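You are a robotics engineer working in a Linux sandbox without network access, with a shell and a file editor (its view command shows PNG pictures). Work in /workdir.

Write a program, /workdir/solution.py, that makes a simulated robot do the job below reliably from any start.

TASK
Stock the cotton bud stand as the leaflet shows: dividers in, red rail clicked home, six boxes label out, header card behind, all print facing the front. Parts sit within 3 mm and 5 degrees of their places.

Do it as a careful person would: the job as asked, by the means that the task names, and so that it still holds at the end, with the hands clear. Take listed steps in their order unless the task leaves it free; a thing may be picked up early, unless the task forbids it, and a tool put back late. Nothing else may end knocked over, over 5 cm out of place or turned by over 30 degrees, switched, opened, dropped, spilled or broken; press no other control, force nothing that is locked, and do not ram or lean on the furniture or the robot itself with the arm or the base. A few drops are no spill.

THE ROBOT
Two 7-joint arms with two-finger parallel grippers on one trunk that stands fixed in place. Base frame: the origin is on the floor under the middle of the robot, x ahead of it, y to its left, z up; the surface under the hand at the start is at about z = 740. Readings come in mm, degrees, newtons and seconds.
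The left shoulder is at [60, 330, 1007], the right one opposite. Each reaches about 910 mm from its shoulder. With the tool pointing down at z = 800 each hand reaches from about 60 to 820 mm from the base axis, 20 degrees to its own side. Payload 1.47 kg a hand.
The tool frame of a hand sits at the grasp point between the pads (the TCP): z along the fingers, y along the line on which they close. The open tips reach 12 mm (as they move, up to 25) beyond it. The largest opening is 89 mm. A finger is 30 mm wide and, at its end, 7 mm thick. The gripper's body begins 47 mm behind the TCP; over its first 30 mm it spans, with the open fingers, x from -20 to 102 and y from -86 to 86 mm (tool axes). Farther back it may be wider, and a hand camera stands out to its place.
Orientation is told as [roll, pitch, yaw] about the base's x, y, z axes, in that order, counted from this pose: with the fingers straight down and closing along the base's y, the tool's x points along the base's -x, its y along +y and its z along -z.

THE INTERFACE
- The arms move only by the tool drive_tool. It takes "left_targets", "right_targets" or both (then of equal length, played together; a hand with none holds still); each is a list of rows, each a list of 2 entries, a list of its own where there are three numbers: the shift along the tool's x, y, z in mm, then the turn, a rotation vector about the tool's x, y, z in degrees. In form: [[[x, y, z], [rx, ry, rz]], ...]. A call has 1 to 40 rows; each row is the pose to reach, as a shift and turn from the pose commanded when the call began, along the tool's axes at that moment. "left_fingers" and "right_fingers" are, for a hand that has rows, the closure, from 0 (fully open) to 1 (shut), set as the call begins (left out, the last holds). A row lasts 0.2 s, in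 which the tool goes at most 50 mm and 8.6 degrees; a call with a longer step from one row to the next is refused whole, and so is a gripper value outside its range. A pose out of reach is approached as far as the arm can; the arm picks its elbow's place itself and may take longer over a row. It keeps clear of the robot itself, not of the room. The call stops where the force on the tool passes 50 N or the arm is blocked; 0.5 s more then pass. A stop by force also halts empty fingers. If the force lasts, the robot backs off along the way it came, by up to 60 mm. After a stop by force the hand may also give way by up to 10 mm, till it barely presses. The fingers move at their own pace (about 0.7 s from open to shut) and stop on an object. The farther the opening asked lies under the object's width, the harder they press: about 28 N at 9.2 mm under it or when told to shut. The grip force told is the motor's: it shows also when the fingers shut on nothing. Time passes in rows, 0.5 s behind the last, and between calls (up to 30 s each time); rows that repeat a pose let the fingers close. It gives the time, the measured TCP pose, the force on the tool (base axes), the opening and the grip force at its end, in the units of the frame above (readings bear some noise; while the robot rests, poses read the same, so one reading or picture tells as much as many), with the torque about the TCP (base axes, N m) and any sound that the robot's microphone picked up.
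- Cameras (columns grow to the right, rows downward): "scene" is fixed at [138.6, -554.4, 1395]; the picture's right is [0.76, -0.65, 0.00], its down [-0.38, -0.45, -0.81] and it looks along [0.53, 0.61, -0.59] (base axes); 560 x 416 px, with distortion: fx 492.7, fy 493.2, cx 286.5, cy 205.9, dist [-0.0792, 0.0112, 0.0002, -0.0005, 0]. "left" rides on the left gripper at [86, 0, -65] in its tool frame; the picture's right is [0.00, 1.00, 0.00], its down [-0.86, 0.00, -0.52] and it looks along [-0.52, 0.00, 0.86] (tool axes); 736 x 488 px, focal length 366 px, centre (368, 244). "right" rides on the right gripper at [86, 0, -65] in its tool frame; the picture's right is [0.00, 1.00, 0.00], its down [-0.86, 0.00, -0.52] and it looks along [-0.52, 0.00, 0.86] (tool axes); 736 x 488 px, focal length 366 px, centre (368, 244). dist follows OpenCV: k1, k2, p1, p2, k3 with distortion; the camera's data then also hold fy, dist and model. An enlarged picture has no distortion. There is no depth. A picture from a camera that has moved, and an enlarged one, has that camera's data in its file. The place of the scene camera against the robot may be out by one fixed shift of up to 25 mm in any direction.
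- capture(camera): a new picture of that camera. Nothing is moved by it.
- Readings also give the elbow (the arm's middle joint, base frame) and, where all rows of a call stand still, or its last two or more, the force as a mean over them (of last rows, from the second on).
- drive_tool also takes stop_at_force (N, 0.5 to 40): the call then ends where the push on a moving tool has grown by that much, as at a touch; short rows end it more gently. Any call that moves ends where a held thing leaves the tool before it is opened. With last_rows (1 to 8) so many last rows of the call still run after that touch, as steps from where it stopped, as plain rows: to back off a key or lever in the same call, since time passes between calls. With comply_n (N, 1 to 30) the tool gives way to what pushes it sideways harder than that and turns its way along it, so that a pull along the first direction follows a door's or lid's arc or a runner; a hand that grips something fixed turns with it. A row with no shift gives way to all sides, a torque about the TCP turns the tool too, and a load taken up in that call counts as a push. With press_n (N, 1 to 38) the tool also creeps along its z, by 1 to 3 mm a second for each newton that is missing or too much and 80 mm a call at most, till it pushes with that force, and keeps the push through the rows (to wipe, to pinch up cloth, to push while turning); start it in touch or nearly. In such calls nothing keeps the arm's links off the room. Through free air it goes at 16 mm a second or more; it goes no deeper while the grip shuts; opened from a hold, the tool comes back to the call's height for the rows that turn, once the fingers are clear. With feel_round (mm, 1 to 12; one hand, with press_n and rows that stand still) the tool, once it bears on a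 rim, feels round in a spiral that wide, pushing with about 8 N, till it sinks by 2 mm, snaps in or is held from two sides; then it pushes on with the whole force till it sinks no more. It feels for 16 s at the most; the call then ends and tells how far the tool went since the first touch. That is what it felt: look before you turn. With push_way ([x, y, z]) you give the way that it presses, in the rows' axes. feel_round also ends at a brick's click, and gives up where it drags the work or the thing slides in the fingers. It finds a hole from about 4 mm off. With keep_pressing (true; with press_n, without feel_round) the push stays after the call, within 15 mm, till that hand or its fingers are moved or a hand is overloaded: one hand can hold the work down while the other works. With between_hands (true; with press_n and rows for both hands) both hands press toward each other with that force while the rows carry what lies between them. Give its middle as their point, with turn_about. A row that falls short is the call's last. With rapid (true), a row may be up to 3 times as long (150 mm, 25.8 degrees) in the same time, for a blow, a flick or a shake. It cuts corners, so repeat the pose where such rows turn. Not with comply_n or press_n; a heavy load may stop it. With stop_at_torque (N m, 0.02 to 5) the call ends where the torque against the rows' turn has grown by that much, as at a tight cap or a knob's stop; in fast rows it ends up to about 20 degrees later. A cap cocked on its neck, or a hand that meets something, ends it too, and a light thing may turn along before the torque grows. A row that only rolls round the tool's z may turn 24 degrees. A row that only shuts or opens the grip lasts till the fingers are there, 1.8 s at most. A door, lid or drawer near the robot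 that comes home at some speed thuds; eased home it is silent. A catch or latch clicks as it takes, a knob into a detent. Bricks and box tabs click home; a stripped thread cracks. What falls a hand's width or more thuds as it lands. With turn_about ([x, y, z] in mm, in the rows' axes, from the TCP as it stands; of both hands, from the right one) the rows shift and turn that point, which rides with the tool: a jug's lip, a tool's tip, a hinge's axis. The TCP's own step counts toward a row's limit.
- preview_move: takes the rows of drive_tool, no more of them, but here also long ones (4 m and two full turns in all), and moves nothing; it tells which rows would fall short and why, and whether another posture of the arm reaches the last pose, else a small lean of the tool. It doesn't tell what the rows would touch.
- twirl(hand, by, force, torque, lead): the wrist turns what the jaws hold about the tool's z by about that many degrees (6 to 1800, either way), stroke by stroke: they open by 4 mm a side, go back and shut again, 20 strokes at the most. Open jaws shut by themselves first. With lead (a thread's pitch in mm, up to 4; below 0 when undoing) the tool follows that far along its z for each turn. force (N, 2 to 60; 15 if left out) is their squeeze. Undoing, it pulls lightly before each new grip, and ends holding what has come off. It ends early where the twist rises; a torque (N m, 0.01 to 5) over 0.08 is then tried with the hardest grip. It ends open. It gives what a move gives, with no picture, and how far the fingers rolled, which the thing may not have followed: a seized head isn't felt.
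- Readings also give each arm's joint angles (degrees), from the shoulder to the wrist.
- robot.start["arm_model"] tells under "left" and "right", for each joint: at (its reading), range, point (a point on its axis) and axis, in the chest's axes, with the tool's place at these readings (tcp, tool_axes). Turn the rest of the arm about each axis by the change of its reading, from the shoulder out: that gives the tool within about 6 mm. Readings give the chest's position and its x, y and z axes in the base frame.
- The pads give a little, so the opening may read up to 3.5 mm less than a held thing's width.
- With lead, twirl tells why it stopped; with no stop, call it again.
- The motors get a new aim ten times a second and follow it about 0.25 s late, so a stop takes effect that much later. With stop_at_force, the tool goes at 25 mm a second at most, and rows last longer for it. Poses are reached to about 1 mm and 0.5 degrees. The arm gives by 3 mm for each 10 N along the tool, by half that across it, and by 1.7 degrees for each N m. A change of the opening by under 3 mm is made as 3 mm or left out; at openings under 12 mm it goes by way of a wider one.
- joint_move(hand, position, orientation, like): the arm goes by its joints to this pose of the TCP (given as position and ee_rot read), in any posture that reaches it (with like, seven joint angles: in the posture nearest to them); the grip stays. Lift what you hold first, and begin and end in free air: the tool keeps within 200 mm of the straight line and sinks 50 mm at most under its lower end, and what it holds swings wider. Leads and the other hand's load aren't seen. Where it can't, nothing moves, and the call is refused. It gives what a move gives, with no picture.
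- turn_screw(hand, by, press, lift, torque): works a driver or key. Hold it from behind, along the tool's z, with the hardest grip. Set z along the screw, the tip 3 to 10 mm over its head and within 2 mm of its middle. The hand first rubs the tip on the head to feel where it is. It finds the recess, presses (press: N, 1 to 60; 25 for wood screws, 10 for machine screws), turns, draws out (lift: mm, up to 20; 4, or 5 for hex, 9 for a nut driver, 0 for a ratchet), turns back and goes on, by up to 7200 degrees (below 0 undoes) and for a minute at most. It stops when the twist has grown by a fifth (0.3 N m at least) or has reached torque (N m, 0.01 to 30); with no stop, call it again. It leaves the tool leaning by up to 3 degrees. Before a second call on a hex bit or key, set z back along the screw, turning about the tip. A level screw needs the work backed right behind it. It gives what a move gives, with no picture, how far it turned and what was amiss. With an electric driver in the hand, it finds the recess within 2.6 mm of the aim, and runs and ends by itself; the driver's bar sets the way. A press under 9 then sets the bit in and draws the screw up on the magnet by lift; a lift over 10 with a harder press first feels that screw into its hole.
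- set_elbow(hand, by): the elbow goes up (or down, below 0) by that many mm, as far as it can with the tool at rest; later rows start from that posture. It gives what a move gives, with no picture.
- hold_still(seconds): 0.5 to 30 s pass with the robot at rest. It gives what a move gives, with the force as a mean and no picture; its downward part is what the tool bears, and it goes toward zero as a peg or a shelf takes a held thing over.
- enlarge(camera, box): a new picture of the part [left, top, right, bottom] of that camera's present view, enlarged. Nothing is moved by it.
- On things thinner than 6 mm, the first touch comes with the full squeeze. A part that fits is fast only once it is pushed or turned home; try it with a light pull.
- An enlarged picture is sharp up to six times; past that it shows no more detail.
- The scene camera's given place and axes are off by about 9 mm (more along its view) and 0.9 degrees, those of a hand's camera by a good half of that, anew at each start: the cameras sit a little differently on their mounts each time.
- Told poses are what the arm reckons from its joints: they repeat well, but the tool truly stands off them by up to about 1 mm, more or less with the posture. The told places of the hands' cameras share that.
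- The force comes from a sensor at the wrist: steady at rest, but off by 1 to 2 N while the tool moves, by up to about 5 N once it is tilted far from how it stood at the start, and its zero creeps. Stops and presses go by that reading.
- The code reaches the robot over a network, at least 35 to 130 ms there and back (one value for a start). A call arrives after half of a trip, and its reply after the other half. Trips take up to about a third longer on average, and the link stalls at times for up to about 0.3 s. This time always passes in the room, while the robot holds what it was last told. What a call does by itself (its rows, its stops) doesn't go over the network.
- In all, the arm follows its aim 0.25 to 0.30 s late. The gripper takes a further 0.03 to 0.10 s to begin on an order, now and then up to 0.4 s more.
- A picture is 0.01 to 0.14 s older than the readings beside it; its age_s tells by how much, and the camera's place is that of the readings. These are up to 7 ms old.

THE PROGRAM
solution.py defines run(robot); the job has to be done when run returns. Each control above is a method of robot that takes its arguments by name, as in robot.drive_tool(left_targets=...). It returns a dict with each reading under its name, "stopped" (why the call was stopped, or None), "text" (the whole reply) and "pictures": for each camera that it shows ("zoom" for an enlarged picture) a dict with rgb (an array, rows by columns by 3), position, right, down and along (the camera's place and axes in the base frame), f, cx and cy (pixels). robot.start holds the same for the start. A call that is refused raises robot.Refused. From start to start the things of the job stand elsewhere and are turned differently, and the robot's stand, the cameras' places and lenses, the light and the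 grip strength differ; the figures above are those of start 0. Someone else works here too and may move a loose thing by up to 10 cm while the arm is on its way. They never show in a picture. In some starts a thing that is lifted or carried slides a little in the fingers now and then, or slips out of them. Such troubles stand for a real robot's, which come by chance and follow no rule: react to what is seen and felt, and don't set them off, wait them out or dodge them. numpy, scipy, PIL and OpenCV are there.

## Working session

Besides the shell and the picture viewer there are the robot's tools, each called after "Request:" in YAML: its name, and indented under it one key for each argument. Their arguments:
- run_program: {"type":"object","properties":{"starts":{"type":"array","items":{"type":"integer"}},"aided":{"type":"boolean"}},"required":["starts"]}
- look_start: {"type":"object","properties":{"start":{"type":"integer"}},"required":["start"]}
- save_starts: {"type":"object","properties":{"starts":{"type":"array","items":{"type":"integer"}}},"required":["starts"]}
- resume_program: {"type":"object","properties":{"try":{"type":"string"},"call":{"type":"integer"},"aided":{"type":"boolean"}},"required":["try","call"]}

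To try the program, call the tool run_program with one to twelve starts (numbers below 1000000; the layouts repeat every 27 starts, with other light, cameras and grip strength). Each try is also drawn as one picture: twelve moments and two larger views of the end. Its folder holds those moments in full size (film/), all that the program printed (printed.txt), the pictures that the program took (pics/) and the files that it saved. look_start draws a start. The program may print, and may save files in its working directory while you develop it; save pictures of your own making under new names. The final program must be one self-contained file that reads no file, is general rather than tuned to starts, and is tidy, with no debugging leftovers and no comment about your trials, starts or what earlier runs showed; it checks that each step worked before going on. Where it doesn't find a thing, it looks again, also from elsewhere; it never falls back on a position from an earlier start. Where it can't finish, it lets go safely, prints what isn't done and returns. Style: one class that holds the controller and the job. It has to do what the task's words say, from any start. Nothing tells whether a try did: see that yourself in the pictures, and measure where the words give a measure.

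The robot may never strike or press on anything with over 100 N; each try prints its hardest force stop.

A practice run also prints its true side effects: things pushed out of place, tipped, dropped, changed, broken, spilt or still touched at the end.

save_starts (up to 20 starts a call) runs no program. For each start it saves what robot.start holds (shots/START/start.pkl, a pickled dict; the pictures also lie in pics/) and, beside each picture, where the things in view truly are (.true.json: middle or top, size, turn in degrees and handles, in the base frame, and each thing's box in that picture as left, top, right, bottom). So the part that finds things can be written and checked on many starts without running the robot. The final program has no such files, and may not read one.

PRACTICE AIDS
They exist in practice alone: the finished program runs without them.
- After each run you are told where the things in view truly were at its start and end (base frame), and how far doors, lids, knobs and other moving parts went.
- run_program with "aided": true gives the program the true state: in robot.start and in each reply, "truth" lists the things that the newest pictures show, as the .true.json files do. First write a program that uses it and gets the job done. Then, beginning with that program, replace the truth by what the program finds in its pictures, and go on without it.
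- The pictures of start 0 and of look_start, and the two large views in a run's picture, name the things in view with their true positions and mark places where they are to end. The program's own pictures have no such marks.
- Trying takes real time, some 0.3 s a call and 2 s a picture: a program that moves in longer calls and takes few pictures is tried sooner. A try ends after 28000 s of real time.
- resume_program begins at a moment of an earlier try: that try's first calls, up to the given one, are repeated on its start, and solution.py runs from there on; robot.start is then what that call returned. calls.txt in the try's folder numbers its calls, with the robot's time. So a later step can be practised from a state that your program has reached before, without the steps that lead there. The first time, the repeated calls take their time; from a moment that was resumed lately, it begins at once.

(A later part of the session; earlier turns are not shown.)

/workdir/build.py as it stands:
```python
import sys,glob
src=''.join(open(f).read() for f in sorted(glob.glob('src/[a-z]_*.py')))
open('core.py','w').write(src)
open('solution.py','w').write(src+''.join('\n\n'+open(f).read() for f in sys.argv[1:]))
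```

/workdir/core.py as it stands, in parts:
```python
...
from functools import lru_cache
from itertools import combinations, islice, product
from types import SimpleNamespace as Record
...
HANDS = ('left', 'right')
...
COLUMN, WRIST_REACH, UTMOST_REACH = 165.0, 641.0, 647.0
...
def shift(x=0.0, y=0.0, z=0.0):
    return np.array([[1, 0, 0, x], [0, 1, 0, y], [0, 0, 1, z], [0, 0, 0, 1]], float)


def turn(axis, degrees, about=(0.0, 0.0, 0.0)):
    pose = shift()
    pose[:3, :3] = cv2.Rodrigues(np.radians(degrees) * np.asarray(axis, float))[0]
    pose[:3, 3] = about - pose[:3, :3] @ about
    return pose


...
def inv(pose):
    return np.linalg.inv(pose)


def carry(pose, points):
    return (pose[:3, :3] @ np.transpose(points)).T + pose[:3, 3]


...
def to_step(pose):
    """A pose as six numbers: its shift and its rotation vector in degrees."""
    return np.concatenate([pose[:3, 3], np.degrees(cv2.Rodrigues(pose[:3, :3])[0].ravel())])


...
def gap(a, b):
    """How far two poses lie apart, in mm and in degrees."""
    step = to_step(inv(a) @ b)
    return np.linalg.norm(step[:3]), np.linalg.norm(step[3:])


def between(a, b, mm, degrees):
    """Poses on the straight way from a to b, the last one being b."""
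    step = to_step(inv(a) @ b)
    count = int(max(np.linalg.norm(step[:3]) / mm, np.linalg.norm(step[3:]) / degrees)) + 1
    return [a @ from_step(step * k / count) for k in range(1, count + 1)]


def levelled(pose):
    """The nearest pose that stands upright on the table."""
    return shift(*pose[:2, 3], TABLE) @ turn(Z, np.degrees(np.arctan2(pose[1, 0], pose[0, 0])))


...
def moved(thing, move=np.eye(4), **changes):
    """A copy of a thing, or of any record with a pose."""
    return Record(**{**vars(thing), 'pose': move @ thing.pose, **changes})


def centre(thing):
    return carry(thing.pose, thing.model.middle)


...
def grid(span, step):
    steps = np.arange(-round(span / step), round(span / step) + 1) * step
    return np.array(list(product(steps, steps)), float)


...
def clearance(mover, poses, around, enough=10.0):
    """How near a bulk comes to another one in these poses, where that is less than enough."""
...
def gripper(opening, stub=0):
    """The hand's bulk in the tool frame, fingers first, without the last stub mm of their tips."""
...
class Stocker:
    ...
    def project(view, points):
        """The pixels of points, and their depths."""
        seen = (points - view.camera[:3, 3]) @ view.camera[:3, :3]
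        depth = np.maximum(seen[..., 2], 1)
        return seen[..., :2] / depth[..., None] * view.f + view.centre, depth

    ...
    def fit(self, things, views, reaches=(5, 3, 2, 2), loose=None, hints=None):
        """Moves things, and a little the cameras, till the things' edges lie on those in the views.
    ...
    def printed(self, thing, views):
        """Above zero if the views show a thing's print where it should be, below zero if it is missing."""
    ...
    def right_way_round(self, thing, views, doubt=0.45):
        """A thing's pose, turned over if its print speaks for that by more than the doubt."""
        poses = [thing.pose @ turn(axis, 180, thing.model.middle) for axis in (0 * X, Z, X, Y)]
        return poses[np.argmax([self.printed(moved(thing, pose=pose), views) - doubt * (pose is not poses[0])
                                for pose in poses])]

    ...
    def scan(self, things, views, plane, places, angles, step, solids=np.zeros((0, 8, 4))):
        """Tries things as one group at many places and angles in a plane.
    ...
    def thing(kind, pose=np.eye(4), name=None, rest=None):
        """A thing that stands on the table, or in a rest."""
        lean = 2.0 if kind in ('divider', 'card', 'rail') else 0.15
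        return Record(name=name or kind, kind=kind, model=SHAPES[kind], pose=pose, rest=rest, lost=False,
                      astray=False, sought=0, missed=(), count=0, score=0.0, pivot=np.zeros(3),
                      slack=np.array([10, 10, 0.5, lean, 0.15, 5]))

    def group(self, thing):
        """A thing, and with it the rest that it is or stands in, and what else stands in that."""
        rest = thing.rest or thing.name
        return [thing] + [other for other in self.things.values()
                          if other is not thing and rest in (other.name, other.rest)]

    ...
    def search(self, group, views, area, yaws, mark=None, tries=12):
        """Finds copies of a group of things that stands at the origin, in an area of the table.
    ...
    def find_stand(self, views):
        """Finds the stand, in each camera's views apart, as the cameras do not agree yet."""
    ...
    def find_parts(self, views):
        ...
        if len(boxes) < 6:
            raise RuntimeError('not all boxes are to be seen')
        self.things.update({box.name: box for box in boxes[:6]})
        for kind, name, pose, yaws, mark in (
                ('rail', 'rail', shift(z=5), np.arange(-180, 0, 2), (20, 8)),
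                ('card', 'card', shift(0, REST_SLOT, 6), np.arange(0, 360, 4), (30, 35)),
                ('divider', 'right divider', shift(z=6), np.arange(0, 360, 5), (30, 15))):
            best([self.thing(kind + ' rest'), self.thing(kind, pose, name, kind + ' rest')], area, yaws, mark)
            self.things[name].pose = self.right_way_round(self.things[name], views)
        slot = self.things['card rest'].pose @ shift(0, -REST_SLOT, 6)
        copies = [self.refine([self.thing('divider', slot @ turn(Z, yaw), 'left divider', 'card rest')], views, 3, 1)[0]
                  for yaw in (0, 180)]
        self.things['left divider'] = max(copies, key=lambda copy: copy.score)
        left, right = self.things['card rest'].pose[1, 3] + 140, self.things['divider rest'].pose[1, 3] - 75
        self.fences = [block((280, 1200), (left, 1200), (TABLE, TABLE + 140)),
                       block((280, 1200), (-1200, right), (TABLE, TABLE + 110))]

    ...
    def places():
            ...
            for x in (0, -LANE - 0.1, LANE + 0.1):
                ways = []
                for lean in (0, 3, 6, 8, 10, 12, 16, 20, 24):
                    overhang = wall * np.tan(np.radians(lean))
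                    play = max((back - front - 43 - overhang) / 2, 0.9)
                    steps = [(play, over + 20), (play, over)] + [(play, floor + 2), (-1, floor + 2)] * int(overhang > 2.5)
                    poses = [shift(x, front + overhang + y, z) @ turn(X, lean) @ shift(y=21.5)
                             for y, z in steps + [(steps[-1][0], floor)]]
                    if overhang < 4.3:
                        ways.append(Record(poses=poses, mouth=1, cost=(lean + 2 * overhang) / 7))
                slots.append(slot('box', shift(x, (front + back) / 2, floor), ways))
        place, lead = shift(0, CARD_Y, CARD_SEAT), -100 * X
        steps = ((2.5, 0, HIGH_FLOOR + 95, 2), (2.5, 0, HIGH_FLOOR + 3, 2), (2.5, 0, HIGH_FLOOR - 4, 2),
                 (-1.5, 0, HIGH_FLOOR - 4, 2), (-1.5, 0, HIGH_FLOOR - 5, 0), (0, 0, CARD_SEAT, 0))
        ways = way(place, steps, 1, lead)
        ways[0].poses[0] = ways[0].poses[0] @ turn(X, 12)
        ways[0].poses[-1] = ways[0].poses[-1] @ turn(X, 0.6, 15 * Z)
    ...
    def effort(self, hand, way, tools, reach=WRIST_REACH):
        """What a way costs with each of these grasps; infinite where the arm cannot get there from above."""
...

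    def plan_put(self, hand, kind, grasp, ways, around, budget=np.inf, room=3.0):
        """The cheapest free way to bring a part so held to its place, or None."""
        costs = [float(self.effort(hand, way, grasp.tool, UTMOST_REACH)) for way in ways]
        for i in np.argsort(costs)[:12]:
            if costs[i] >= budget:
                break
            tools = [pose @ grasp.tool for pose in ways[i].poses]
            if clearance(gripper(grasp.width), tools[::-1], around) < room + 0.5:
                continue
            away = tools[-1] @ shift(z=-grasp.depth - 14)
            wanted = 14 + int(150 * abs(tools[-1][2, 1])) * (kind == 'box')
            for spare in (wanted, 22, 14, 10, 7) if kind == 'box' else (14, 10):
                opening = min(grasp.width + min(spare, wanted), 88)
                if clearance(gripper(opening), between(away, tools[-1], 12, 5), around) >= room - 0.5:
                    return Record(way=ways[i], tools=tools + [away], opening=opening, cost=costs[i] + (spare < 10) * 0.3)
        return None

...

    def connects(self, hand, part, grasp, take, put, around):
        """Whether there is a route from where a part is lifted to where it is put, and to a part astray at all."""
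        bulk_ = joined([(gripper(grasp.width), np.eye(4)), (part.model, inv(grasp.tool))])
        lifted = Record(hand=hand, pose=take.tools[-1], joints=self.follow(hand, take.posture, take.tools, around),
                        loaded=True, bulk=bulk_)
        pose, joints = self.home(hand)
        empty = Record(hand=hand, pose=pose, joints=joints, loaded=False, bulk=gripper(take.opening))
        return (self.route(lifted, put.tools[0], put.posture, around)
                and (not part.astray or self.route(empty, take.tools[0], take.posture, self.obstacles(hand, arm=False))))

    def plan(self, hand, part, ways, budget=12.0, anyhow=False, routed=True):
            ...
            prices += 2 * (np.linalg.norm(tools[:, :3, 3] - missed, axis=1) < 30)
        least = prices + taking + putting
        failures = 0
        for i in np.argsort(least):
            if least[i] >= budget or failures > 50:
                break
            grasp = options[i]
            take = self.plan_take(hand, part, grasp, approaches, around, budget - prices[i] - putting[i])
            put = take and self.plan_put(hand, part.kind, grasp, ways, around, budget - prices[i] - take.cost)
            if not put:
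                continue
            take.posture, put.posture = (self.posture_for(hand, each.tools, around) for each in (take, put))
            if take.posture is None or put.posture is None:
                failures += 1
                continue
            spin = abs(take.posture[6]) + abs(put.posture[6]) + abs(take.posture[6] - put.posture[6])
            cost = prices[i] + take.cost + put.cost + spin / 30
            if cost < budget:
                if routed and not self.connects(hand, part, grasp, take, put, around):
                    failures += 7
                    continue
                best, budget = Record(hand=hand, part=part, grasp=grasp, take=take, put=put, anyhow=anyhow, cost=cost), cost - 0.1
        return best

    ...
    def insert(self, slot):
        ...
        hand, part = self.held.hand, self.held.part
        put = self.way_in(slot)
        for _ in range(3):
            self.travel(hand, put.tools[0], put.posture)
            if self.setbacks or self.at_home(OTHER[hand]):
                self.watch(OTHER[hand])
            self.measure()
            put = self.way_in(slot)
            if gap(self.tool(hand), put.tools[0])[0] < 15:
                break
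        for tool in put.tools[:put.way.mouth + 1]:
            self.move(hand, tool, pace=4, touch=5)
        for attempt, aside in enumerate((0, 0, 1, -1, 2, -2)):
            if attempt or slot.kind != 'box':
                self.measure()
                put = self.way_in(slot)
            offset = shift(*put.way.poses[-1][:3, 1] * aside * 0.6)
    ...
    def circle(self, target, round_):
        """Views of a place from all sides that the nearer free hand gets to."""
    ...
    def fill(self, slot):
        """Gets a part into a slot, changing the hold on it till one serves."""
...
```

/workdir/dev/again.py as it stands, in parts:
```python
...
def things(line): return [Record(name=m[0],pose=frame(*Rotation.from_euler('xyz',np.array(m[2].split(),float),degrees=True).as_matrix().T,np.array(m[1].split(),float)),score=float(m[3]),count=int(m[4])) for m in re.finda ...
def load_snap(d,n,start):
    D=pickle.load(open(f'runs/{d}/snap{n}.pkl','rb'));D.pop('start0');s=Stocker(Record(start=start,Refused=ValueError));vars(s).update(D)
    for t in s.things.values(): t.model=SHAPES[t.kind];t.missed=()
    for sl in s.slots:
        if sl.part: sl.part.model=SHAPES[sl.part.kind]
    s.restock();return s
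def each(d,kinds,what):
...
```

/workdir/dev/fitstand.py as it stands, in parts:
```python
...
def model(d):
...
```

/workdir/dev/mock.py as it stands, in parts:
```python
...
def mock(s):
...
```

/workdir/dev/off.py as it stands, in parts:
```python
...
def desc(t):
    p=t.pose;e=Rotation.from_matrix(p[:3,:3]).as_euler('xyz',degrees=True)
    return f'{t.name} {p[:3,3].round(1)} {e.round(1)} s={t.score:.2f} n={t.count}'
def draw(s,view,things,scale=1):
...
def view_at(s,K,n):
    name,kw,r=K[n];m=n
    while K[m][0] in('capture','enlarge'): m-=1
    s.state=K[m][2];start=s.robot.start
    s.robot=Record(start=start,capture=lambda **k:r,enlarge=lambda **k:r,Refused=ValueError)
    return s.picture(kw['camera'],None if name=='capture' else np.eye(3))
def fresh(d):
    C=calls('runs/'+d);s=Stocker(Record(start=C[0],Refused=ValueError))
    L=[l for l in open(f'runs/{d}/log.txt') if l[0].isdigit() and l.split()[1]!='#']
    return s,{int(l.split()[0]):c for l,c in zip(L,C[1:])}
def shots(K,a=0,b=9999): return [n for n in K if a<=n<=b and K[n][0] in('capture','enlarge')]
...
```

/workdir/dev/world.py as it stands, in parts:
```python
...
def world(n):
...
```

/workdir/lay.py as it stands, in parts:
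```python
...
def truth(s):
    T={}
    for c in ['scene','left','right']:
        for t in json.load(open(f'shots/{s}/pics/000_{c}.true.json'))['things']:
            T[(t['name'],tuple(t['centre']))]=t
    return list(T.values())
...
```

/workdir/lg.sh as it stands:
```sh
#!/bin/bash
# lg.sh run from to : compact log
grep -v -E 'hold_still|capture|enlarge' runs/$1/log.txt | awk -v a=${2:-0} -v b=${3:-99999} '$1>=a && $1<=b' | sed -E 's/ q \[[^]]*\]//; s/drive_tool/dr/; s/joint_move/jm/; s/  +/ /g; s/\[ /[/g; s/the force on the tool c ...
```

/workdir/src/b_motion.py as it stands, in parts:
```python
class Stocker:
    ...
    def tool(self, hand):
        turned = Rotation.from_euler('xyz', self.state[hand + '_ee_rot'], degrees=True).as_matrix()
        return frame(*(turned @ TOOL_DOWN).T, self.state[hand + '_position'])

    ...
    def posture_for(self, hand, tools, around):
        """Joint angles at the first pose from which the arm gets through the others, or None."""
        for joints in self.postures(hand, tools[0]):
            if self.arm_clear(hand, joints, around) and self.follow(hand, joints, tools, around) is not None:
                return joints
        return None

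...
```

```bash
cd /workdir && cat > /tmp/e.py <<'E'
from dev.sub import *
between('e','    def plan_put(','    def connects(','''    def puts(self, hand, kind, grasp, ways, around, budget=np.inf, room=3.0):
        """Free ways to bring a part so held to its place, the cheapest first."""
        costs = [float(self.effort(hand, way, grasp.tool, UTMOST_REACH)) for way in ways]
        for i in np.argsort(costs)[:16]:
            if costs[i] >= budget:
                break
            tools = [pose @ grasp.tool for pose in ways[i].poses]
            if clearance(gripper(grasp.width), tools[::-1], around) < room + 0.5:
                continue
            away = tools[-1] @ shift(z=-grasp.depth - 14)
            wanted = 14 + int(150 * abs(tools[-1][2, 1])) * (kind == 'box')
            for spare in (wanted, 22, 14, 10, 7) if kind == 'box' else (14, 10):
                opening = min(grasp.width + min(spare, wanted), 88)
                if clearance(gripper(opening), between(away, tools[-1], 12, 5), around) >= room - 0.5:
                    yield Record(way=ways[i], tools=tools + [away], opening=opening, cost=costs[i] + (spare < 10) * 0.3)
                    break

    def reachable(self, hand, moves, around):
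        """The first of these moves that the arm gets through, with its posture; or None."""
        for move in moves:
            move.posture = self.posture_for(hand, move.tools, around)
            if move.posture is not None:
                return move
        return None

    def way_for(self, hand, kind, grasp, ways, around, room):
        return self.reachable(hand, self.puts(hand, kind, grasp, ways, around, room=room), around)

''')
sub('e','''            put = take and self.plan_put(hand, part.kind, grasp, ways, around, budget - prices[i] - take.cost)
            if not put:
                continue
            take.posture, put.posture = (self.posture_for(hand, each.tools, around) for each in (take, put))
            if take.posture is None or put.posture is None:
                failures += 1
                continue
''','''            puts = take and self.puts(hand, part.kind, grasp, ways, around, budget - prices[i] - take.cost)
            first = puts and next(puts, None)
            if not first:
                continue
            put = self.reachable(hand, [take], around) and self.reachable(hand, chain([first], islice(puts, 5)), around)
            if not put:
                failures += 1
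                continue
''')
sub('a','import combinations, islice','import chain, combinations, islice')
E
cp /tmp/e.py t6.py; python t6.py; grep -n plan_put src/* dev/*.py; python build.py; export OMP_NUM_THREADS=1 OPENBLAS_NUM_THREADS=1; time python -m dev.planall $(seq 0 26)
```

```text
0 43 c1.2  [slide] c3.1  c2.0  c0.8  c0.8  c1.1  c4.0  c4.0  c4.8  c2.2 
1 25 c1.2  [slide] c3.0  c2.0  c1.4  c0.8  c1.8  c3.9  c4.0  c4.0  c3.3 
2 26 c1.7  [slide] c3.2  c2.0  [DRAW 24 622] c1.0  c0.8  c1.7  c3.8  c4.0  c4.0  c3.4 
3 79 c1.2  [slide] c3.0  c2.0  c0.8  c0.8  c0.8  c4.0  c4.0  c4.8  c3.5 
4 49 c1.3  [slide] c3.1  c2.0  [DRAW 13 622] c1.6  c0.9  c1.1  c3.9  c4.3  c4.7  c4.0 
5 34 c1.6  [slide] c3.1  c2.0  c0.8  c0.9  c1.5  c4.2  c6.0  c3.7 [down [360. 140. 740.] up[0. 0. 1.]] c3.9  c3.1 
6 63 c1.3  [slide] c3.1  c2.0  [DRAW 7 623] c0.8  c0.9  c1.2  c3.8  c5.4  c5.1 [down [360. 100. 740.] up[0. 0. 1.]] c3.8  c3.1 
7 34 c1.4  [slide] c3.2  c2.0  c0.8  c0.8  c1.7  c3.9  c5.4  c4.0  c2.6 
8 29 c2.4  [slide] c3.0  c2.0  [DRAW 20 624] c1.7  c0.9  c3.0  c4.2  c5.7  c5.0  c3.9 
9 23 c1.2  [slide] c3.0  c2.0  [DRAW 5 623] c2.1  c1.2  c1.9  c3.9  c4.0  c4.2  c4.0 
10 28 c1.3  [slide] c3.0  c1.9  [DRAW 22 622] c1.0  c0.8  c0.8  c3.9  c3.9  c4.0  c3.4 
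11 19 c1.7  [slide] c3.0  c2.0  [DRAW 13 624] c1.5  c0.9  c2.8  c4.0  c4.7  c4.5  c3.9 
12 39 c1.5  [slide] c3.1  c2.0  c0.8  c0.8  c1.0  c4.1  c6.0  c3.8 [down [360. 140. 740.] up[0. 0. 1.]] c3.8  c2.3 
13 20 c1.3  [slide] c3.1  c2.0  [DRAW 9 621] c1.8  c0.9  c1.2  c3.9  c4.0  c3.9  c4.0 
14 26 c2.4  [slide] c3.0  c2.0  [DRAW 22 624] c0.8  c0.9  c2.1  c4.6  c6.5  c5.5 [down [360. 140. 740.] up[0. 0. 1.]] c3.8  c3.4 
Still running in the background as job /tmp/bash_jobs.1000/d370d175217f (pid 9607).
```

```bash
cd /workdir && grep -n -E "#" runs/035_start23/log.txt | grep -E "plan|stopped|check|measured" | sed -E 's/  +/ /g; s/\[ /[/g' | cut -c1-250 | sed -n '28,48p'; echo;  grep -n -E "#" runs/035_start29/log.txt | grep -E "plan|stopped|check|measured" | sed -E 's/  +/ /g; s/\[ /[/g' | cut -c1-250 | sed -n '28,52p'
```

```text
348:289 # check [box 1 [710.8 -7.9 806.5] [-0.1 -0.2 -87.7] s=0.95 n=348] [-0.38 -0.03 0.69 -0.25 -0.2 -0.09] 2.86
349:289 # plan box 6 left 3.92 18 43 [0. 0. 81.44 180. 0. 0. ]
370:307 # measured [stand [682. 105. 740.1] [0.2 0. -87.5] s=1.00 n=2924] [box 6 [638.3 103.1 860.7] [7.9 -0.3 -87.3] s=0.86 n=349] [0.39 0.04 0.34 -0.12 -0.23 0.13]
379:315 # stopped 1.39 [0.49 0.77 4.45 8.34 -0.19 0.04]
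386:320 # check [box 6 [638.2 102.6 758.6] [-0.2 -0.1 -87.8] s=0.84 n=369] [0.49 0.09 0.62 -0.42 -0.16 -0.25] 2.89
387:320 # plan box 4 right 5.64 26 43 [14.31 0. 73.41 176.69 0. -34.35]
410:340 # measured [stand [680.7 104.8 739.8] [0.2 -0.1 -87.6] s=1.00 n=2924] [box 4 [634.1 218. 862. ] [10.3 -0.2 -87.3] s=0.85 n=352] [0.02 -0.17 0.29 0.06 -0.03 0.08]
419:348 # stopped 1.12 [-0.55 1.78 5.63 12.16 0.01 0.15]
426:353 # check [box 4 [632. 218.3 761.3] [6. 0. -87.8] s=0.74 n=349] [-0.01 0.2 3.61 5.97 0.02 -0.32] 3.0
464:379 # check [box 4 [634.9 218.9 761.1] [7.6 0. -87.8] s=0.91 n=1175] [-0.05 2.04 3.12 7.41 -0.05 -0.19] 7.64
478:379 # plan box 4 left 4.31 12 43 [0. 0. 87.44 180. 0. 0. ]
499:397 # measured [stand [681.6 105.2 739.9] [0.2 0.1 -87.6] s=1.00 n=2924] [box 4 [634. 219.1 859.7] [6.2 -0. -87.7] s=0.90 n=359] [-0.25 0. -0.06 -0.17 -0.04 0. ]
506:403 # stopped 0.81 [0.31 1.35 3.07 6.08 -0.16 -0.13]
513:408 # check [box 4 [633.2 217.8 759. ] [-0.2 -0.1 -87.8] s=0.94 n=369] [0.82 -0.1 0.77 -0.43 -0.2 -0.22] 2.5
514:408 # plan box 3 right 4.01 26 43 [0. 0. 73.44 0. 180. 0. ]
535:426 # measured [stand [681.2 106.8 740.1] [0.2 0. -87.5] s=1.00 n=2924] [box 3 [644.1 -11.2 861.3] [10.2 -0. -87.8] s=0.86 n=333] [-0.51 -0.06 0.48 -0.06 -0.16 -0.15]
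543:433 # stopped 1.3 [-0.9 1.01 5.11 10.36 -0.16 -0.13]
550:438 # check [box 3 [640.8 -9.5 758.9] [-0. -0.2 -87.7] s=0.92 n=367] [-0.98 -1.54 0.87 -0.1 -0.21 -0.13] 3.0
551:438 # plan card left 3.58 42 4 [-7.56 0. 174.77 173.87 0. 46.59]
574:458 # measured [stand [681.9 105.9 740.2] [0.3 0.1 -87.6] s=1.00 n=2924] [card [752.8 108.4 902.7] [12.1 -2.3 -87.8] s=0.90 n=148] [-1.51 0.22 -1.79 -0.03 -0.33 -0.2 ]
581:463 # measured [stand [682. 105.7 740.3] [0.2 0.1 -87.5] s=1.00 n=2924] [card [753.2 105.6 812.9] [0.4 -2.2 -87.5] s=0.73 n=103] [0.73 0.01 0.4 0.01 -0.17 -0.01]

327:271 # check [box 4 [700.4 -25.6 807.2] [0.1 -0.4 -89.8] s=0.94 n=311] [-0.05 -0.53 1.04 -0.08 -0.23 -0.14] 2.88
328:271 # plan box 6 left 3.95 18 43 [0. 0. 81.44 180. 0. 0. ]
349:289 # measured [stand [675.7 88.4 739.9] [0.3 0. -89.7] s=0.99 n=2948] [box 6 [633.1 90.6 860.7] [8.3 -0.3 -89.7] s=0.84 n=342] [-1.07 -0.2 0.37 -0.07 -0.02 0.11]
358:297 # stopped 1.15 [-0.3 0.65 4.12 7.95 -0.05 0.06]
365:302 # check [box 6 [632.1 87.9 758.8] [0. -0.2 -89.6] s=0.88 n=383] [0.03 0.1 0.8 -0.22 -0.22 0.01] 2.98
366:302 # plan box 3 right 5.33 26 43 [4.73 0. 73.51 0. -158. 0. ]
414:337 # plan box 3 right 5.33 26 43 [4.73 0. 73.51 0. -158. 0. ]
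433:353 # measured [stand [675.1 89.1 739.7] [0.2 -0.1 -89.7] s=0.99 n=2948] [box 3 [632.7 204. 862. ] [10.1 -0.4 -89.9] s=0.84 n=284] [0.56 -0.3 0.3 -0.2 -0.61 0.08]
442:361 # stopped 2.19 [-0.27 1.39 6.76 12.4 -0.06 -0.03]
449:366 # check [box 3 [630.1 203.8 759.2] [-0. -0. -89.6] s=0.41 n=404] [0.07 0.03 0.92 0.13 0.09 0.07] 2.87
489:394 # check [box 3 [633.3 203.7 761.4] [7.6 -0.1 -89.7] s=0.91 n=1218] [-0.32 2. 3.63 7.49 -0.02 -0.05] 6.74
503:394 # plan box 3 left 4.31 12 43 [0. 0. 87.44 180. 0. 0. ]
525:413 # measured [stand [675.7 88.8 739.5] [0.2 0.1 -89.6] s=0.99 n=2948] [box 3 [631.9 203.5 859.7] [5.9 -0.4 -89.5] s=0.88 n=358] [0.48 -0.39 -0.06 -0.25 -0.21 0.04]
532:419 # stopped 1.12 [0.19 1.12 3.37 6.05 -0.21 0.12]
539:424 # check [box 3 [630.6 203.1 759. ] [-0.2 -0.1 -89.5] s=0.93 n=336] [0.42 -0.72 1.12 -0.38 -0.27 0.17] 2.84
540:424 # plan box 1 right 4.02 26 43 [0. 0. 73.44 180. 0. 0. ]
561:442 # measured [stand [675.1 89.1 739.5] [0. -0. -89.7] s=0.99 n=2948] [box 1 [634.4 -27.1 860.8] [10. -0.2 -89.7] s=0.88 n=348] [0.35 -0.13 0.12 -0.14 -0.17 -0.05]
570:450 # stopped 1.48 [-0.48 1.19 5.29 10.35 -0.04 -0.02]
577:455 # check [box 1 [631. -25.7 758.5] [0.4 0. -89.7] s=0.89 n=376] [-0.52 -0.91 0.44 0.34 0.07 0.14] 3.0
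578:455 # plan card left 3.71 42 4 [-3.23 0. 176.64 169.14 0. 61.56]
600:474 # measured [stand [675.4 88.3 739.9] [0.1 -0. -89.6] s=0.99 n=2948] [card [748.3 84.6 906.4] [12.7 -3.6 -90.4] s=0.96 n=144] [2.81 2.16 1.32 0.59 -1.68 -0.11]
607:479 # measured [stand [675.5 88.5 740. ] [0.1 -0. -89.5] s=0.99 n=2948] [card [746.7 86. 813.2] [0.3 -2.3 -89.5] s=0.91 n=104] [-0.14 0.07 0.41 0.07 -0.08 0.05]
623:492 # stopped 28.94 [-1.36 1.45 28.94 0.65 -0.05 -0.39]
629:496 # measured [stand [675.2 88.5 739.9] [0. 0. -89.6] s=0.99 n=2948] [card [745.1 91.5 812.4] [0. 0.1 -89.3] s=0.91 n=103] [-0.73 -0.1 -0.11 -0.01 0.27 0.05]
643:508 # stopped 1.09 [2.13 3.4 1.09 0.48 -0.32 -0.05]
```

```bash
cd /workdir && cat > t5.py <<'E'
import glob,re,collections
import numpy as np
R=collections.defaultdict(list)
for f in sorted(glob.glob('runs/03[2-5]_start*/log.txt')):
    L=[l for l in open(f) if ' # stopped' in l or ' # check' in l or ' # plan' in l]
    for i,l in enumerate(L):
        if '# stopped' in l and i+1<len(L) and '# check [box' in L[i+1]:
            st=np.array(l.split('[')[1].split(']')[0].split(),float)
            m=re.search(r'\[([^]]*)\] \[([^]]*)\] s=([\d.]+) n=\d+\] \[([^]]*)\]',L[i+1])
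            z=float(m.group(1).split('[')[-1].split()[2]);ch=np.array(m.group(4).split(),float)
            if z<780: R[round(st[3]/2)*2].append((abs(ch[3])>3 or float(m.group(3))<.55,round(st[1],1),f[5:16]))
for k in sorted(R): print(k,len(R[k]),'y',np.round(np.percentile([r[1] for r in R[k]],[0,50,100]),1),[r[1:] for r in R[k] if r[0]])
E
python t5.py; cat /tmp/bash_jobs.1000/d370d175217f/stdout | tail -13
```

```text
0 3 y [-0.2  0.2  0.5] []
6 6 y [0.3 1.2 1.7] []
8 35 y [-0.4  0.6  1.3] []
10 45 y [0.6 1.1 1.8] []
12 6 y [1.4 1.7 2. ] [(np.float64(2.0), '034_start61'), (np.float64(1.8), '035_start23'), (np.float64(1.4), '035_start29')]
3 79 c1.2  [slide] c3.0  c2.0  c0.8  c0.8  c0.8  c4.0  c4.0  c4.8  c3.5 
4 49 c1.3  [slide] c3.1  c2.0  [DRAW 13 622] c1.6  c0.9  c1.1  c3.9  c4.3  c4.7  c4.0 
5 34 c1.6  [slide] c3.1  c2.0  c0.8  c0.9  c1.5  c4.2  c6.0  c3.7 [down [360. 140. 740.] up[0. 0. 1.]] c3.9  c3.1 
6 63 c1.3  [slide] c3.1  c2.0  [DRAW 7 623] c0.8  c0.9  c1.2  c3.8  c5.4  c5.1 [down [360. 100. 740.] up[0. 0. 1.]] c3.8  c3.1 
7 34 c1.4  [slide] c3.2  c2.0  c0.8  c0.8  c1.7  c3.9  c5.4  c4.0  c2.6 
8 29 c2.4  [slide] c3.0  c2.0  [DRAW 20 624] c1.7  c0.9  c3.0  c4.2  c5.7  c5.0  c3.9 
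9 23 c1.2  [slide] c3.0  c2.0  [DRAW 5 623] c2.1  c1.2  c1.9  c3.9  c4.0  c4.2  c4.0 
10 28 c1.3  [slide] c3.0  c1.9  [DRAW 22 622] c1.0  c0.8  c0.8  c3.9  c3.9  c4.0  c3.4 
11 19 c1.7  [slide] c3.0  c2.0  [DRAW 13 624] c1.5  c0.9  c2.8  c4.0  c4.7  c4.5  c3.9 
12 39 c1.5  [slide] c3.1  c2.0  c0.8  c0.8  c1.0  c4.1  c6.0  c3.8 [down [360. 140. 740.] up[0. 0. 1.]] c3.8  c2.3 
13 20 c1.3  [slide] c3.1  c2.0  [DRAW 9 621] c1.8  c0.9  c1.2  c3.9  c4.0  c3.9  c4.0 
14 26 c2.4  [slide] c3.0  c2.0  [DRAW 22 624] c0.8  c0.9  c2.1  c4.6  c6.5  c5.5 [down [360. 140. 740.] up[0. 0. 1.]] c3.8  c3.4 
15 53 c1.7  [slide] c3.2  c2.0  [DRAW 38 636] c2.5  c1.3  c2.2  c3.9  c3.9  c3.9  c5.1 
```

```bash
cd /workdir && kill -- -$(cat /tmp/bash_jobs.1000/d370d175217f/pid); cat > t6.py <<'E'
from dev.sub import *
sub('e','if overhang < 4.3:','if overhang < 4:')
E
python t6.py; python build.py; export OMP_NUM_THREADS=1 OPENBLAS_NUM_THREADS=1; cat > dev/planall.py <<'E'
from dev.world import *
from dev.mock import mock
for n in map(int,sys.argv[1:]):
    s=world(n);t0=time.time();out=mock(s)
    try:
        for slot in s.slots: s.fill(slot)
    except RuntimeError as e: out.append(f'FAIL {e}')
    print(n,round(time.time()-t0),' '.join(o.split()[-1] if o.startswith('take') else '' if o.startswith('IN') else f'[{o[:22]}]' for o in out),flush=True)
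E
nohup python -m dev.planall 23 2 7 8 5 6 12 14 16 17 18 19 20 21 22 24 25 26 > /tmp/planall.txt 2>&1 &
W=260 ./lg.sh 035_start17 | grep -B14 -A6 Traceback | cut -c1-260 | head -50
```

```text
141 dr left t 256.2 [513.4, 235.5, 1077.3] [-15.6, -24.7, -37.0] F [0.0, 0.6, 0.9] w 88.8 0.0 
142 dr right t 258.0 [501.1, -259.0, 1072.5] [15.8, -24.1, 36.6] F [-0.3, -0.1, 0.1] w 25.5 0.1 
143 jm right t 259.7 [455.8, 17.9, 822.8] [0.1, 0.1, 113.1] F [-0.3, 0.0, -0.1] w 25.5 0.1 
145 # close look [rail [455.4 17.9 744.6] [-0. -0.1 113.1] s=0.94 n=85] [rail rest [454.8 19.2 739.5] [0. 0.1 -66.9] s=0.89 n=41]
146 dr right t 261.8 [455.5, 17.4, 823.1] [0.0, 0.0, 112.9] F [-0.2, 0.0, 0.0] w 25.5 0.0 
147 dr right t 264.4 [455.4, 18.0, 786.3] [0.0, 0.0, 113.0] F [-0.2, 0.0, 0.3] w 25.5 0.0 
148 dr right t 266.0 [455.5, 17.9, 786.3] [0.0, 0.0, 112.9] F [-0.8, -0.5, 1.7] w 6.0 27.1 
149 dr right t 267.4 [455.0, 17.5, 806.4] [0.0, 0.0, 112.9] F [-0.3, -0.2, -0.7] w 6.0 27.2 
150 dr right t 274.4 [426.7, 6.0, 854.0] [0.0, 0.0, 113.0] F [-0.2, 0.2, -0.9] w 6.0 27.5 
151 dr right t 280.4 [464.5, -11.9, 931.9] [-0.2, -3.6, -89.4] F [-0.3, 0.0, -0.5] w 6.0 27.5 
152 dr right t 283.6 [585.1, -10.5, 836.6] [0.4, -3.5, -89.5] F [-0.3, 0.2, -0.3] w 6.0 27.5 
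155 # stand 14 [stand [660.2 -7.3 739.8] [0. -0. -89.5] s=0.90 n=722] [0.26 -0.36 -1.01 0.05 0.01 0.04]
155 # measured [stand [660.2 -7.1 739.8] [-0. -0. -89.5] s=0.98 n=2934] [rail [585.2 -14.8 794.6] [0.6 -3.7 -89.5] s=0.88 n=116] [1.42 0.08 0.06 0.22 -0.07 0.02]
156 dr right t 288.0 [582.9, -10.7, 837.0] [-1.3, -3.5, -73.9] F [-0.5, -0.2, 0.2] w 6.0 26.7 stopped in row 10 (right hand): TOUCH
156 # Traceback (most recent call last):
158 dr right t 293.0 [582.7, -10.3, 896.8] [-1.2, -3.4, -73.9] F [-0.1, 0.0, -0.3] w 6.0 27.7 
159 dr right t 295.5 [591.7, -39.2, 928.7] [-1.3, -3.4, -73.9] F [-0.1, 0.3, -0.3] w 6.0 27.1 
160 dr right t 302.9 [585.1, -40.2, 916.5] [-0.1, 3.5, 90.5] F [-0.2, 0.1, -0.2] w 6.0 27.3 
161 dr right t 305.2 [583.9, -10.2, 836.0] [-0.1, 3.5, 90.6] F [-0.1, 0.0, -0.4] w 6.0 26.5 
164 # stand 14 [stand [660.6 -7.4 739.7] [0. -0.1 -89.5] s=0.89 n=759] [0.44 -0.44 -0.83 0.02 0.02 0.01]
164 # measured [stand [660.6 -7.5 739.7] [0. -0.1 -89.5] s=0.98 n=2934] [rail [584.3 -12.4 794.6] [0.1 -3.4 -89.4] s=0.84 n=114] [0.81 0.15 0.16 0.22 -0.01 -0.03]
```

```bash
cd /workdir && export OMP_NUM_THREADS=1 OPENBLAS_NUM_THREADS=1; cat dev/off.py | head -60; python - <<'E'
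from lay import truth
print([round(t['yaw']) for n in range(27) for t in truth(n) if t['name']=='price rail'])
print([round(t['yaw']) for n in range(27) for t in truth(n) if t['name']=='header card'])
E
for d in runs/03[2-5]_start*; do grep -m1 -o -E "\[rail \[[^]]*\] \[[^]]*\]" $d/log.txt | sed -E 's/.*\[([^]]*)\]$/\1/' | awk '{printf "%d ", $3}'; done
```

```text
import sys,time,pickle;sys.path.insert(0,'.')
from core import *
np.set_printoptions(precision=2,suppress=True,linewidth=200)
def calls(d):
    f=open(d+'/calls.pkl','rb');out=[]
    while True:
        try: out.append(pickle.load(f))
        except EOFError: return out
def alltruth(C):
    T={}
    for c in [C[0]]+[c[2] for c in C[1:]]:
        for t in (c.get('truth') if isinstance(c,dict) else None) or []: T[t['name'],tuple(t['centre'])]=t
    return list(T.values())
def load(d):
    C=calls(d);s=Stocker(Record(start=C[0],Refused=ValueError));V,s.white,_=pickle.load(open(d+'/views.pkl','rb'))
    V=[Record(**dict(v,image=(v['image']/s.white[v['hand']]).astype('f4'))) for v in V]
    return s,V,alltruth(C)
def desc(t):
    p=t.pose;e=Rotation.from_matrix(p[:3,:3]).as_euler('xyz',degrees=True)
    return f'{t.name} {p[:3,3].round(1)} {e.round(1)} s={t.score:.2f} n={t.count}'
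def draw(s,view,things,scale=1):
    im=np.clip(view.image*s.white[view.hand],0,255).astype('u1')[:,:,::-1].copy();im=cv2.resize(im,None,fx=scale,fy=scale,interpolation=cv2.INTER_CUBIC)
    sol=np.vstack([solids_of(things),view.hands])
    for t in things:
        seen=s.sight(t,view,sol);k=s.framed(view,seen.pixels)
        if not k.any(): continue
        seen=Record(**{a:b[k] for a,b in vars(seen).items()});o,w=s.match(view,seen,2)
        for p,g in zip(seen.pixels,(np.abs(o)<1)&(w>.02)): cv2.circle(im,tuple(((p+.5)*scale-.5).round().astype(int).tolist()),1 if scale>1 else 0,(0,255,0) if g else (0,0,255),-1)
    return im
def restore(d,snapfile,base=None):
    """a Stocker as in a snapshot, and the calls by their number"""
    C=calls('runs/'+d);D=pickle.load(open('runs/'+snapfile,'rb'));s=Stocker(Record(start=D.pop('start0'),Refused=ValueError));vars(s).update(D)
    first=int(open(f'runs/{d}/log.txt').readline().split()[0])
    L=[l for l in open(f'runs/{d}/log.txt') if l[0].isdigit() and l.split()[1]!='#']
    return s,{int(l.split()[0]):c for l,c in zip(L,C[1:])}
def view_at(s,K,n):
    name,kw,r=K[n];m=n
    while K[m][0] in('capture','enlarge'): m-=1
    s.state=K[m][2];start=s.robot.start
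    s.robot=Record(start=start,capture=lambda **k:r,enlarge=lambda **k:r,Refused=ValueError)
    return s.picture(kw['camera'],None if name=='capture' else np.eye(3))
def fresh(d):
    C=calls('runs/'+d);s=Stocker(Record(start=C[0],Refused=ValueError))
    L=[l for l in open(f'runs/{d}/log.txt') if l[0].isdigit() and l.split()[1]!='#']
    return s,{int(l.split()[0]):c for l,c in zip(L,C[1:])}
def shots(K,a=0,b=9999): return [n for n in K if a<=n<=b and K[n][0] in('capture','enlarge')]
import glob
def drops(): return sorted(glob.glob('runs/*/drop*.pkl'),key=lambda f:(f.split('/')[1],int(f.split('drop')[1][:-4])))
def drop(f):
    D=pickle.load(open(f.replace('drop','snap'),'rb'));s=Stocker(Record(start=D.pop('start0'),Refused=ValueError));vars(s).update(D)
    V,name,T=pickle.load(open(f,'rb'))
    for v in V: v.image=v.image.astype('f4')
    for t in s.things.values(): t.model=SHAPES[t.kind];t.sought=0;t.missed=()
    for sl in s.slots:
        if sl.part: sl.part.model=SHAPES[sl.part.kind]
    s.restock()
    return s,V,s.things[name],T
def rgb(s,v): return np.clip(v.image*s.white[v.hand],0,255).astype('u1')[:,:,::-1].copy()
[-82, -75, -84, -81, -80, -89, -83, -80, -98, -96, -92, -96, -94, -86, -82, -81, -102, -67, -99, -74, -90, -107, -84, -84, -95, -99, -105]
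[-17, 21, -14, 16, 26, -4, 13, -12, 4, 3, 11, -3, 1, -10, 26, -19, -3, -29, 11, 13, 15, -7, 2, 6, 20, -4, -4]
-96 -93 -85 -81 -84 -83 -107 -74 -102 -84 -81 -80 -97 -82 -80 -83 -80 -97 -96 -91 -82 -66 -98 -74 -90 113 -89 -83 -94 -98 -104 -82 -74 -83 -81 -82 -90 
```

```bash
cd /workdir && export OMP_NUM_THREADS=1 OPENBLAS_NUM_THREADS=1; cat > t5.py <<'E'
from dev.again import *
for d in sys.argv[1:]:
    d=d.split('/')[-1]
    s0,K=fresh(d);sn=sorted(int(f.split('snap')[1][:-4]) for f in glob.glob(f'runs/{d}/snap*.pkl'))
    s=None
    for m in sn[1:]:
        s=load_snap(d,m,s0.robot.start)
        if s.surveyed: break
    prev=max(k for k in sn if k<m)
    V=[view_at(s,K,n) for n in shots(K,prev,m)[:4]]
    o=[]
    for name in('rail','card'):
        t=s.things[name]
        o.append([round(float(s.printed(moved(t,pose=t.pose@turn(a,180,t.model.middle)),V)),1) for a in(0*X,Z,X,Y)])
    print(d,*o,flush=True)
E
python t5.py runs/035_start* runs/034_start7*; cat /tmp/planall.txt
```

```text
035_start17 [0.8, 0.0, 0.0, -2.5] [1.6, 0.0, 0.0, -0.6]
035_start20 [0.0, 0.0, 0.0, 0.0] [1.0, 0.0, 0.0, -1.0]
035_start23 [0.0, 0.0, 0.0, 0.0] [0.7, 0.0, 0.0, -0.7]
035_start24 [0.0, 0.0, 0.0, 0.0] [1.0, 0.0, 0.0, 0.0]
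035_start25 [0.0, 0.0, -0.2, 0.0] [0.9, 0.0, 0.0, -0.9]
035_start26 [0.0, -0.3, -0.3, 0.0] [0.1, 0.0, 0.0, -0.1]
035_start27 [0.0, -0.1, -0.9, 0.0] [1.1, 0.0, 0.0, -1.1]
035_start28 [0.0, 0.2, -0.5, 0.0] [1.0, 0.0, 0.0, -1.0]
035_start29 [0.0, 0.0, 0.0, 0.0] [1.4, 0.0, 0.0, -1.4]
035_start30 [0.0, 0.0, 0.0, 0.0] [0.0, -0.1, -1.0, 0.0]
035_start54 [0.0, -0.0, -0.9, 0.0] [1.0, 0.0, 0.0, -1.0]
035_start74 [0.0, 0.0, 0.0, 0.0] [1.0, 0.0, 0.0, -1.0]
034_start71 [0.0, 0.1, -1.7, 0.0] [1.5, 0.0, 0.0, -0.5]
034_start72 [0.0, 0.0, 0.0, 0.0] [2.0, 0.0, 0.0, -1.0]
034_start73 [0.6, 0.0, 0.0, -1.1] [1.0, 0.0, 0.0, -1.0]
034_start74 [0.0, 0.0, 0.0, 0.0] [1.0, 0.0, 0.0, -1.0]
```

```bash
cd /workdir && export OMP_NUM_THREADS=1 OPENBLAS_NUM_THREADS=1; cat > t5.py <<'E'
from dev.again import *
d='035_start17'
s0,K=fresh(d);sn=sorted(int(f.split('snap')[1][:-4]) for f in glob.glob(f'runs/{d}/snap*.pkl'))
s=load_snap(d,sn[1],s0.robot.start)
V=[view_at(s,K,n) for n in shots(K,0,sn[1])[:4]]
t=s.things['rail'];ims=[]
for v in V:
    print(s.printed(t,[v]),v.camera[:3,3])
    im=rgb(s,v);im=cv2.resize(im,None,fx=3,fy=3,interpolation=cv2.INTER_CUBIC)
    for m in t.model.prints:
        px=s.project(v,carry(t.pose,m.points))[0]
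        for p in px[::4]: cv2.circle(im,tuple(((p+.5)*3-.5).round().astype(int).tolist()),1,(0,255,0),-1)
    c=(s.project(v,centre(t))[0]*3).astype(int);x=np.clip(c[0]-500,0,2208-1000);y=np.clip(c[1]-250,0,1464-500)
    ims.append(im[y:y+500,x:x+1000])
cv2.imwrite('o.png',np.vstack([ims[0],ims[2]]))
E
python t5.py
```

```text
0.47571085136123425 [ 501.88  248.82 1256.07]
0.3333333333333333 [ 564.57  398.82 1254.86]
0.0 [ 492.38 -249.36 1242.67]
0.0 [ 553.93 -395.52 1243.39]
```

View /workdir/o.png

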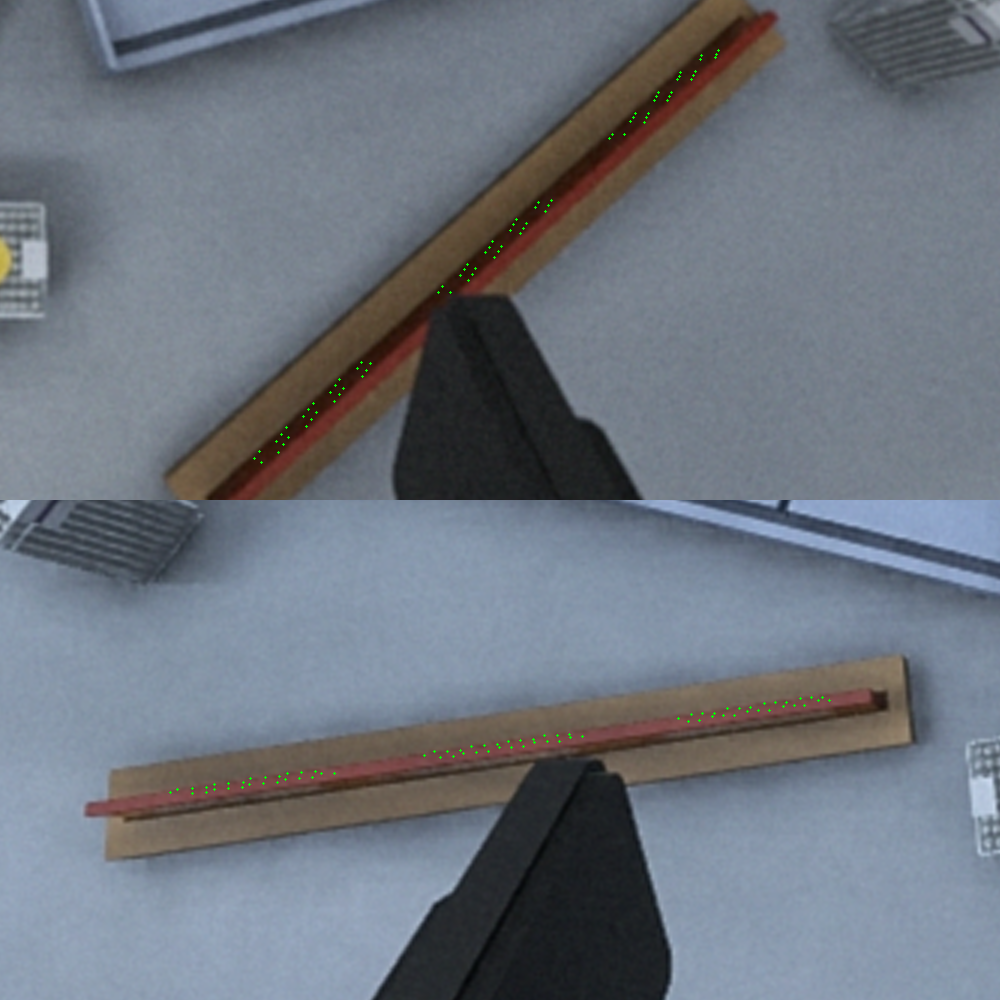

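```bash
cd /workdir && export OMP_NUM_THREADS=1 OPENBLAS_NUM_THREADS=1; cat > t6.py <<'E'
from dev.sub import *
sub('d',"self.right_way_round(self.things[name], views)","self.right_way_round(self.things[name], views, 1.0)")
sub('f',"if gap(self.tool(hand), put.tools[0])[0] < 15:","if max(gap(self.tool(hand), put.tools[0])) < 15:")
E
python t6.py; python build.py; cat > t5.py <<'E'
from dev.again import *
d='035_start30'
s,K=fresh(d);N=shots(K,0,60);print(N)
V=[view_at(s,K,n) for n in N[:4]]
s.find_stand(V);print(desc(s.things['stand']))
for h in HANDS:
    print([desc(x[0]) for x in s.search([s.thing('stand')],[v for v in V if v.hand==h],((500, 860), (-200, 300)), np.arange(-125, -54, 2.5), tries=3)])
C=[view_at(s,K,n) for n in N[4:8]]
stand = s.thing('stand', levelled(s.things['stand'].pose));stand.slack[2] = 0.3
H=[s.scan([stand], [view], stand.pose, grid(28, 2), np.arange(-4, 4.1), 2) for view in C]
for h in H: print([(round(a,1),to_step(inv(stand.pose)@m@stand.pose).round(1)[[0,1,5]]) for a,m in h])
W=s.fit([stand],C,(7,5,3,2,2),hints=[h[0][1] for h in H]);print(desc(stand))
cv2.imwrite('o.png',np.vstack([np.hstack([draw(s,v,[stand]) for v in W[i:i+2]]) for i in(0,2)]))
E
python t5.py;  cat /tmp/planall.txt
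```

```text
[3, 6, 10, 13, 17, 20, 25, 29, 34, 37, 40, 43, 47, 50, 55, 59]
stand [630.4 -50.4 739.9] [ -0.2   0.2 -89.4] s=0.99 n=1181
['stand [634.5 -58.8 742.3] [ -0.2  -0.1 -89. ] s=0.37 n=968', 'stand [ 636.6 -173.2  740.9] [ -0.1   0.  -89. ] s=0.28 n=734', 'stand [631.6  62.8 740.6] [ -0.1  -0.1 -88.7] s=0.24 n=1213']
['stand [630.4 -50.4 739.9] [ -0.2   0.2 -89.4] s=0.99 n=1181', 'stand [629.2  63.1 739.9] [ -0.2   0.1 -89.4] s=0.68 n=974', 'stand [ 631.8 -165.1  739.6] [ -0.1  -0.  -89.4] s=0.60 n=1417']
[(np.float64(26.9), array([-6., -2.,  0.]))]
[(np.float64(34.0), array([2., 0., 1.]))]
[(np.float64(27.4), array([6., 0., 1.]))]
[(np.float64(25.6), array([ 6., -4.,  1.]))]
stand [632.5 -50.4 740. ] [  0.3   0.1 -89.6] s=0.63 n=2993
23 36 c1.8  [slide] c3.0  c2.0  [DRAW 16 622] c1.1  c0.8  c2.3  c4.0  c5.9  c4.0  c3.4 
```

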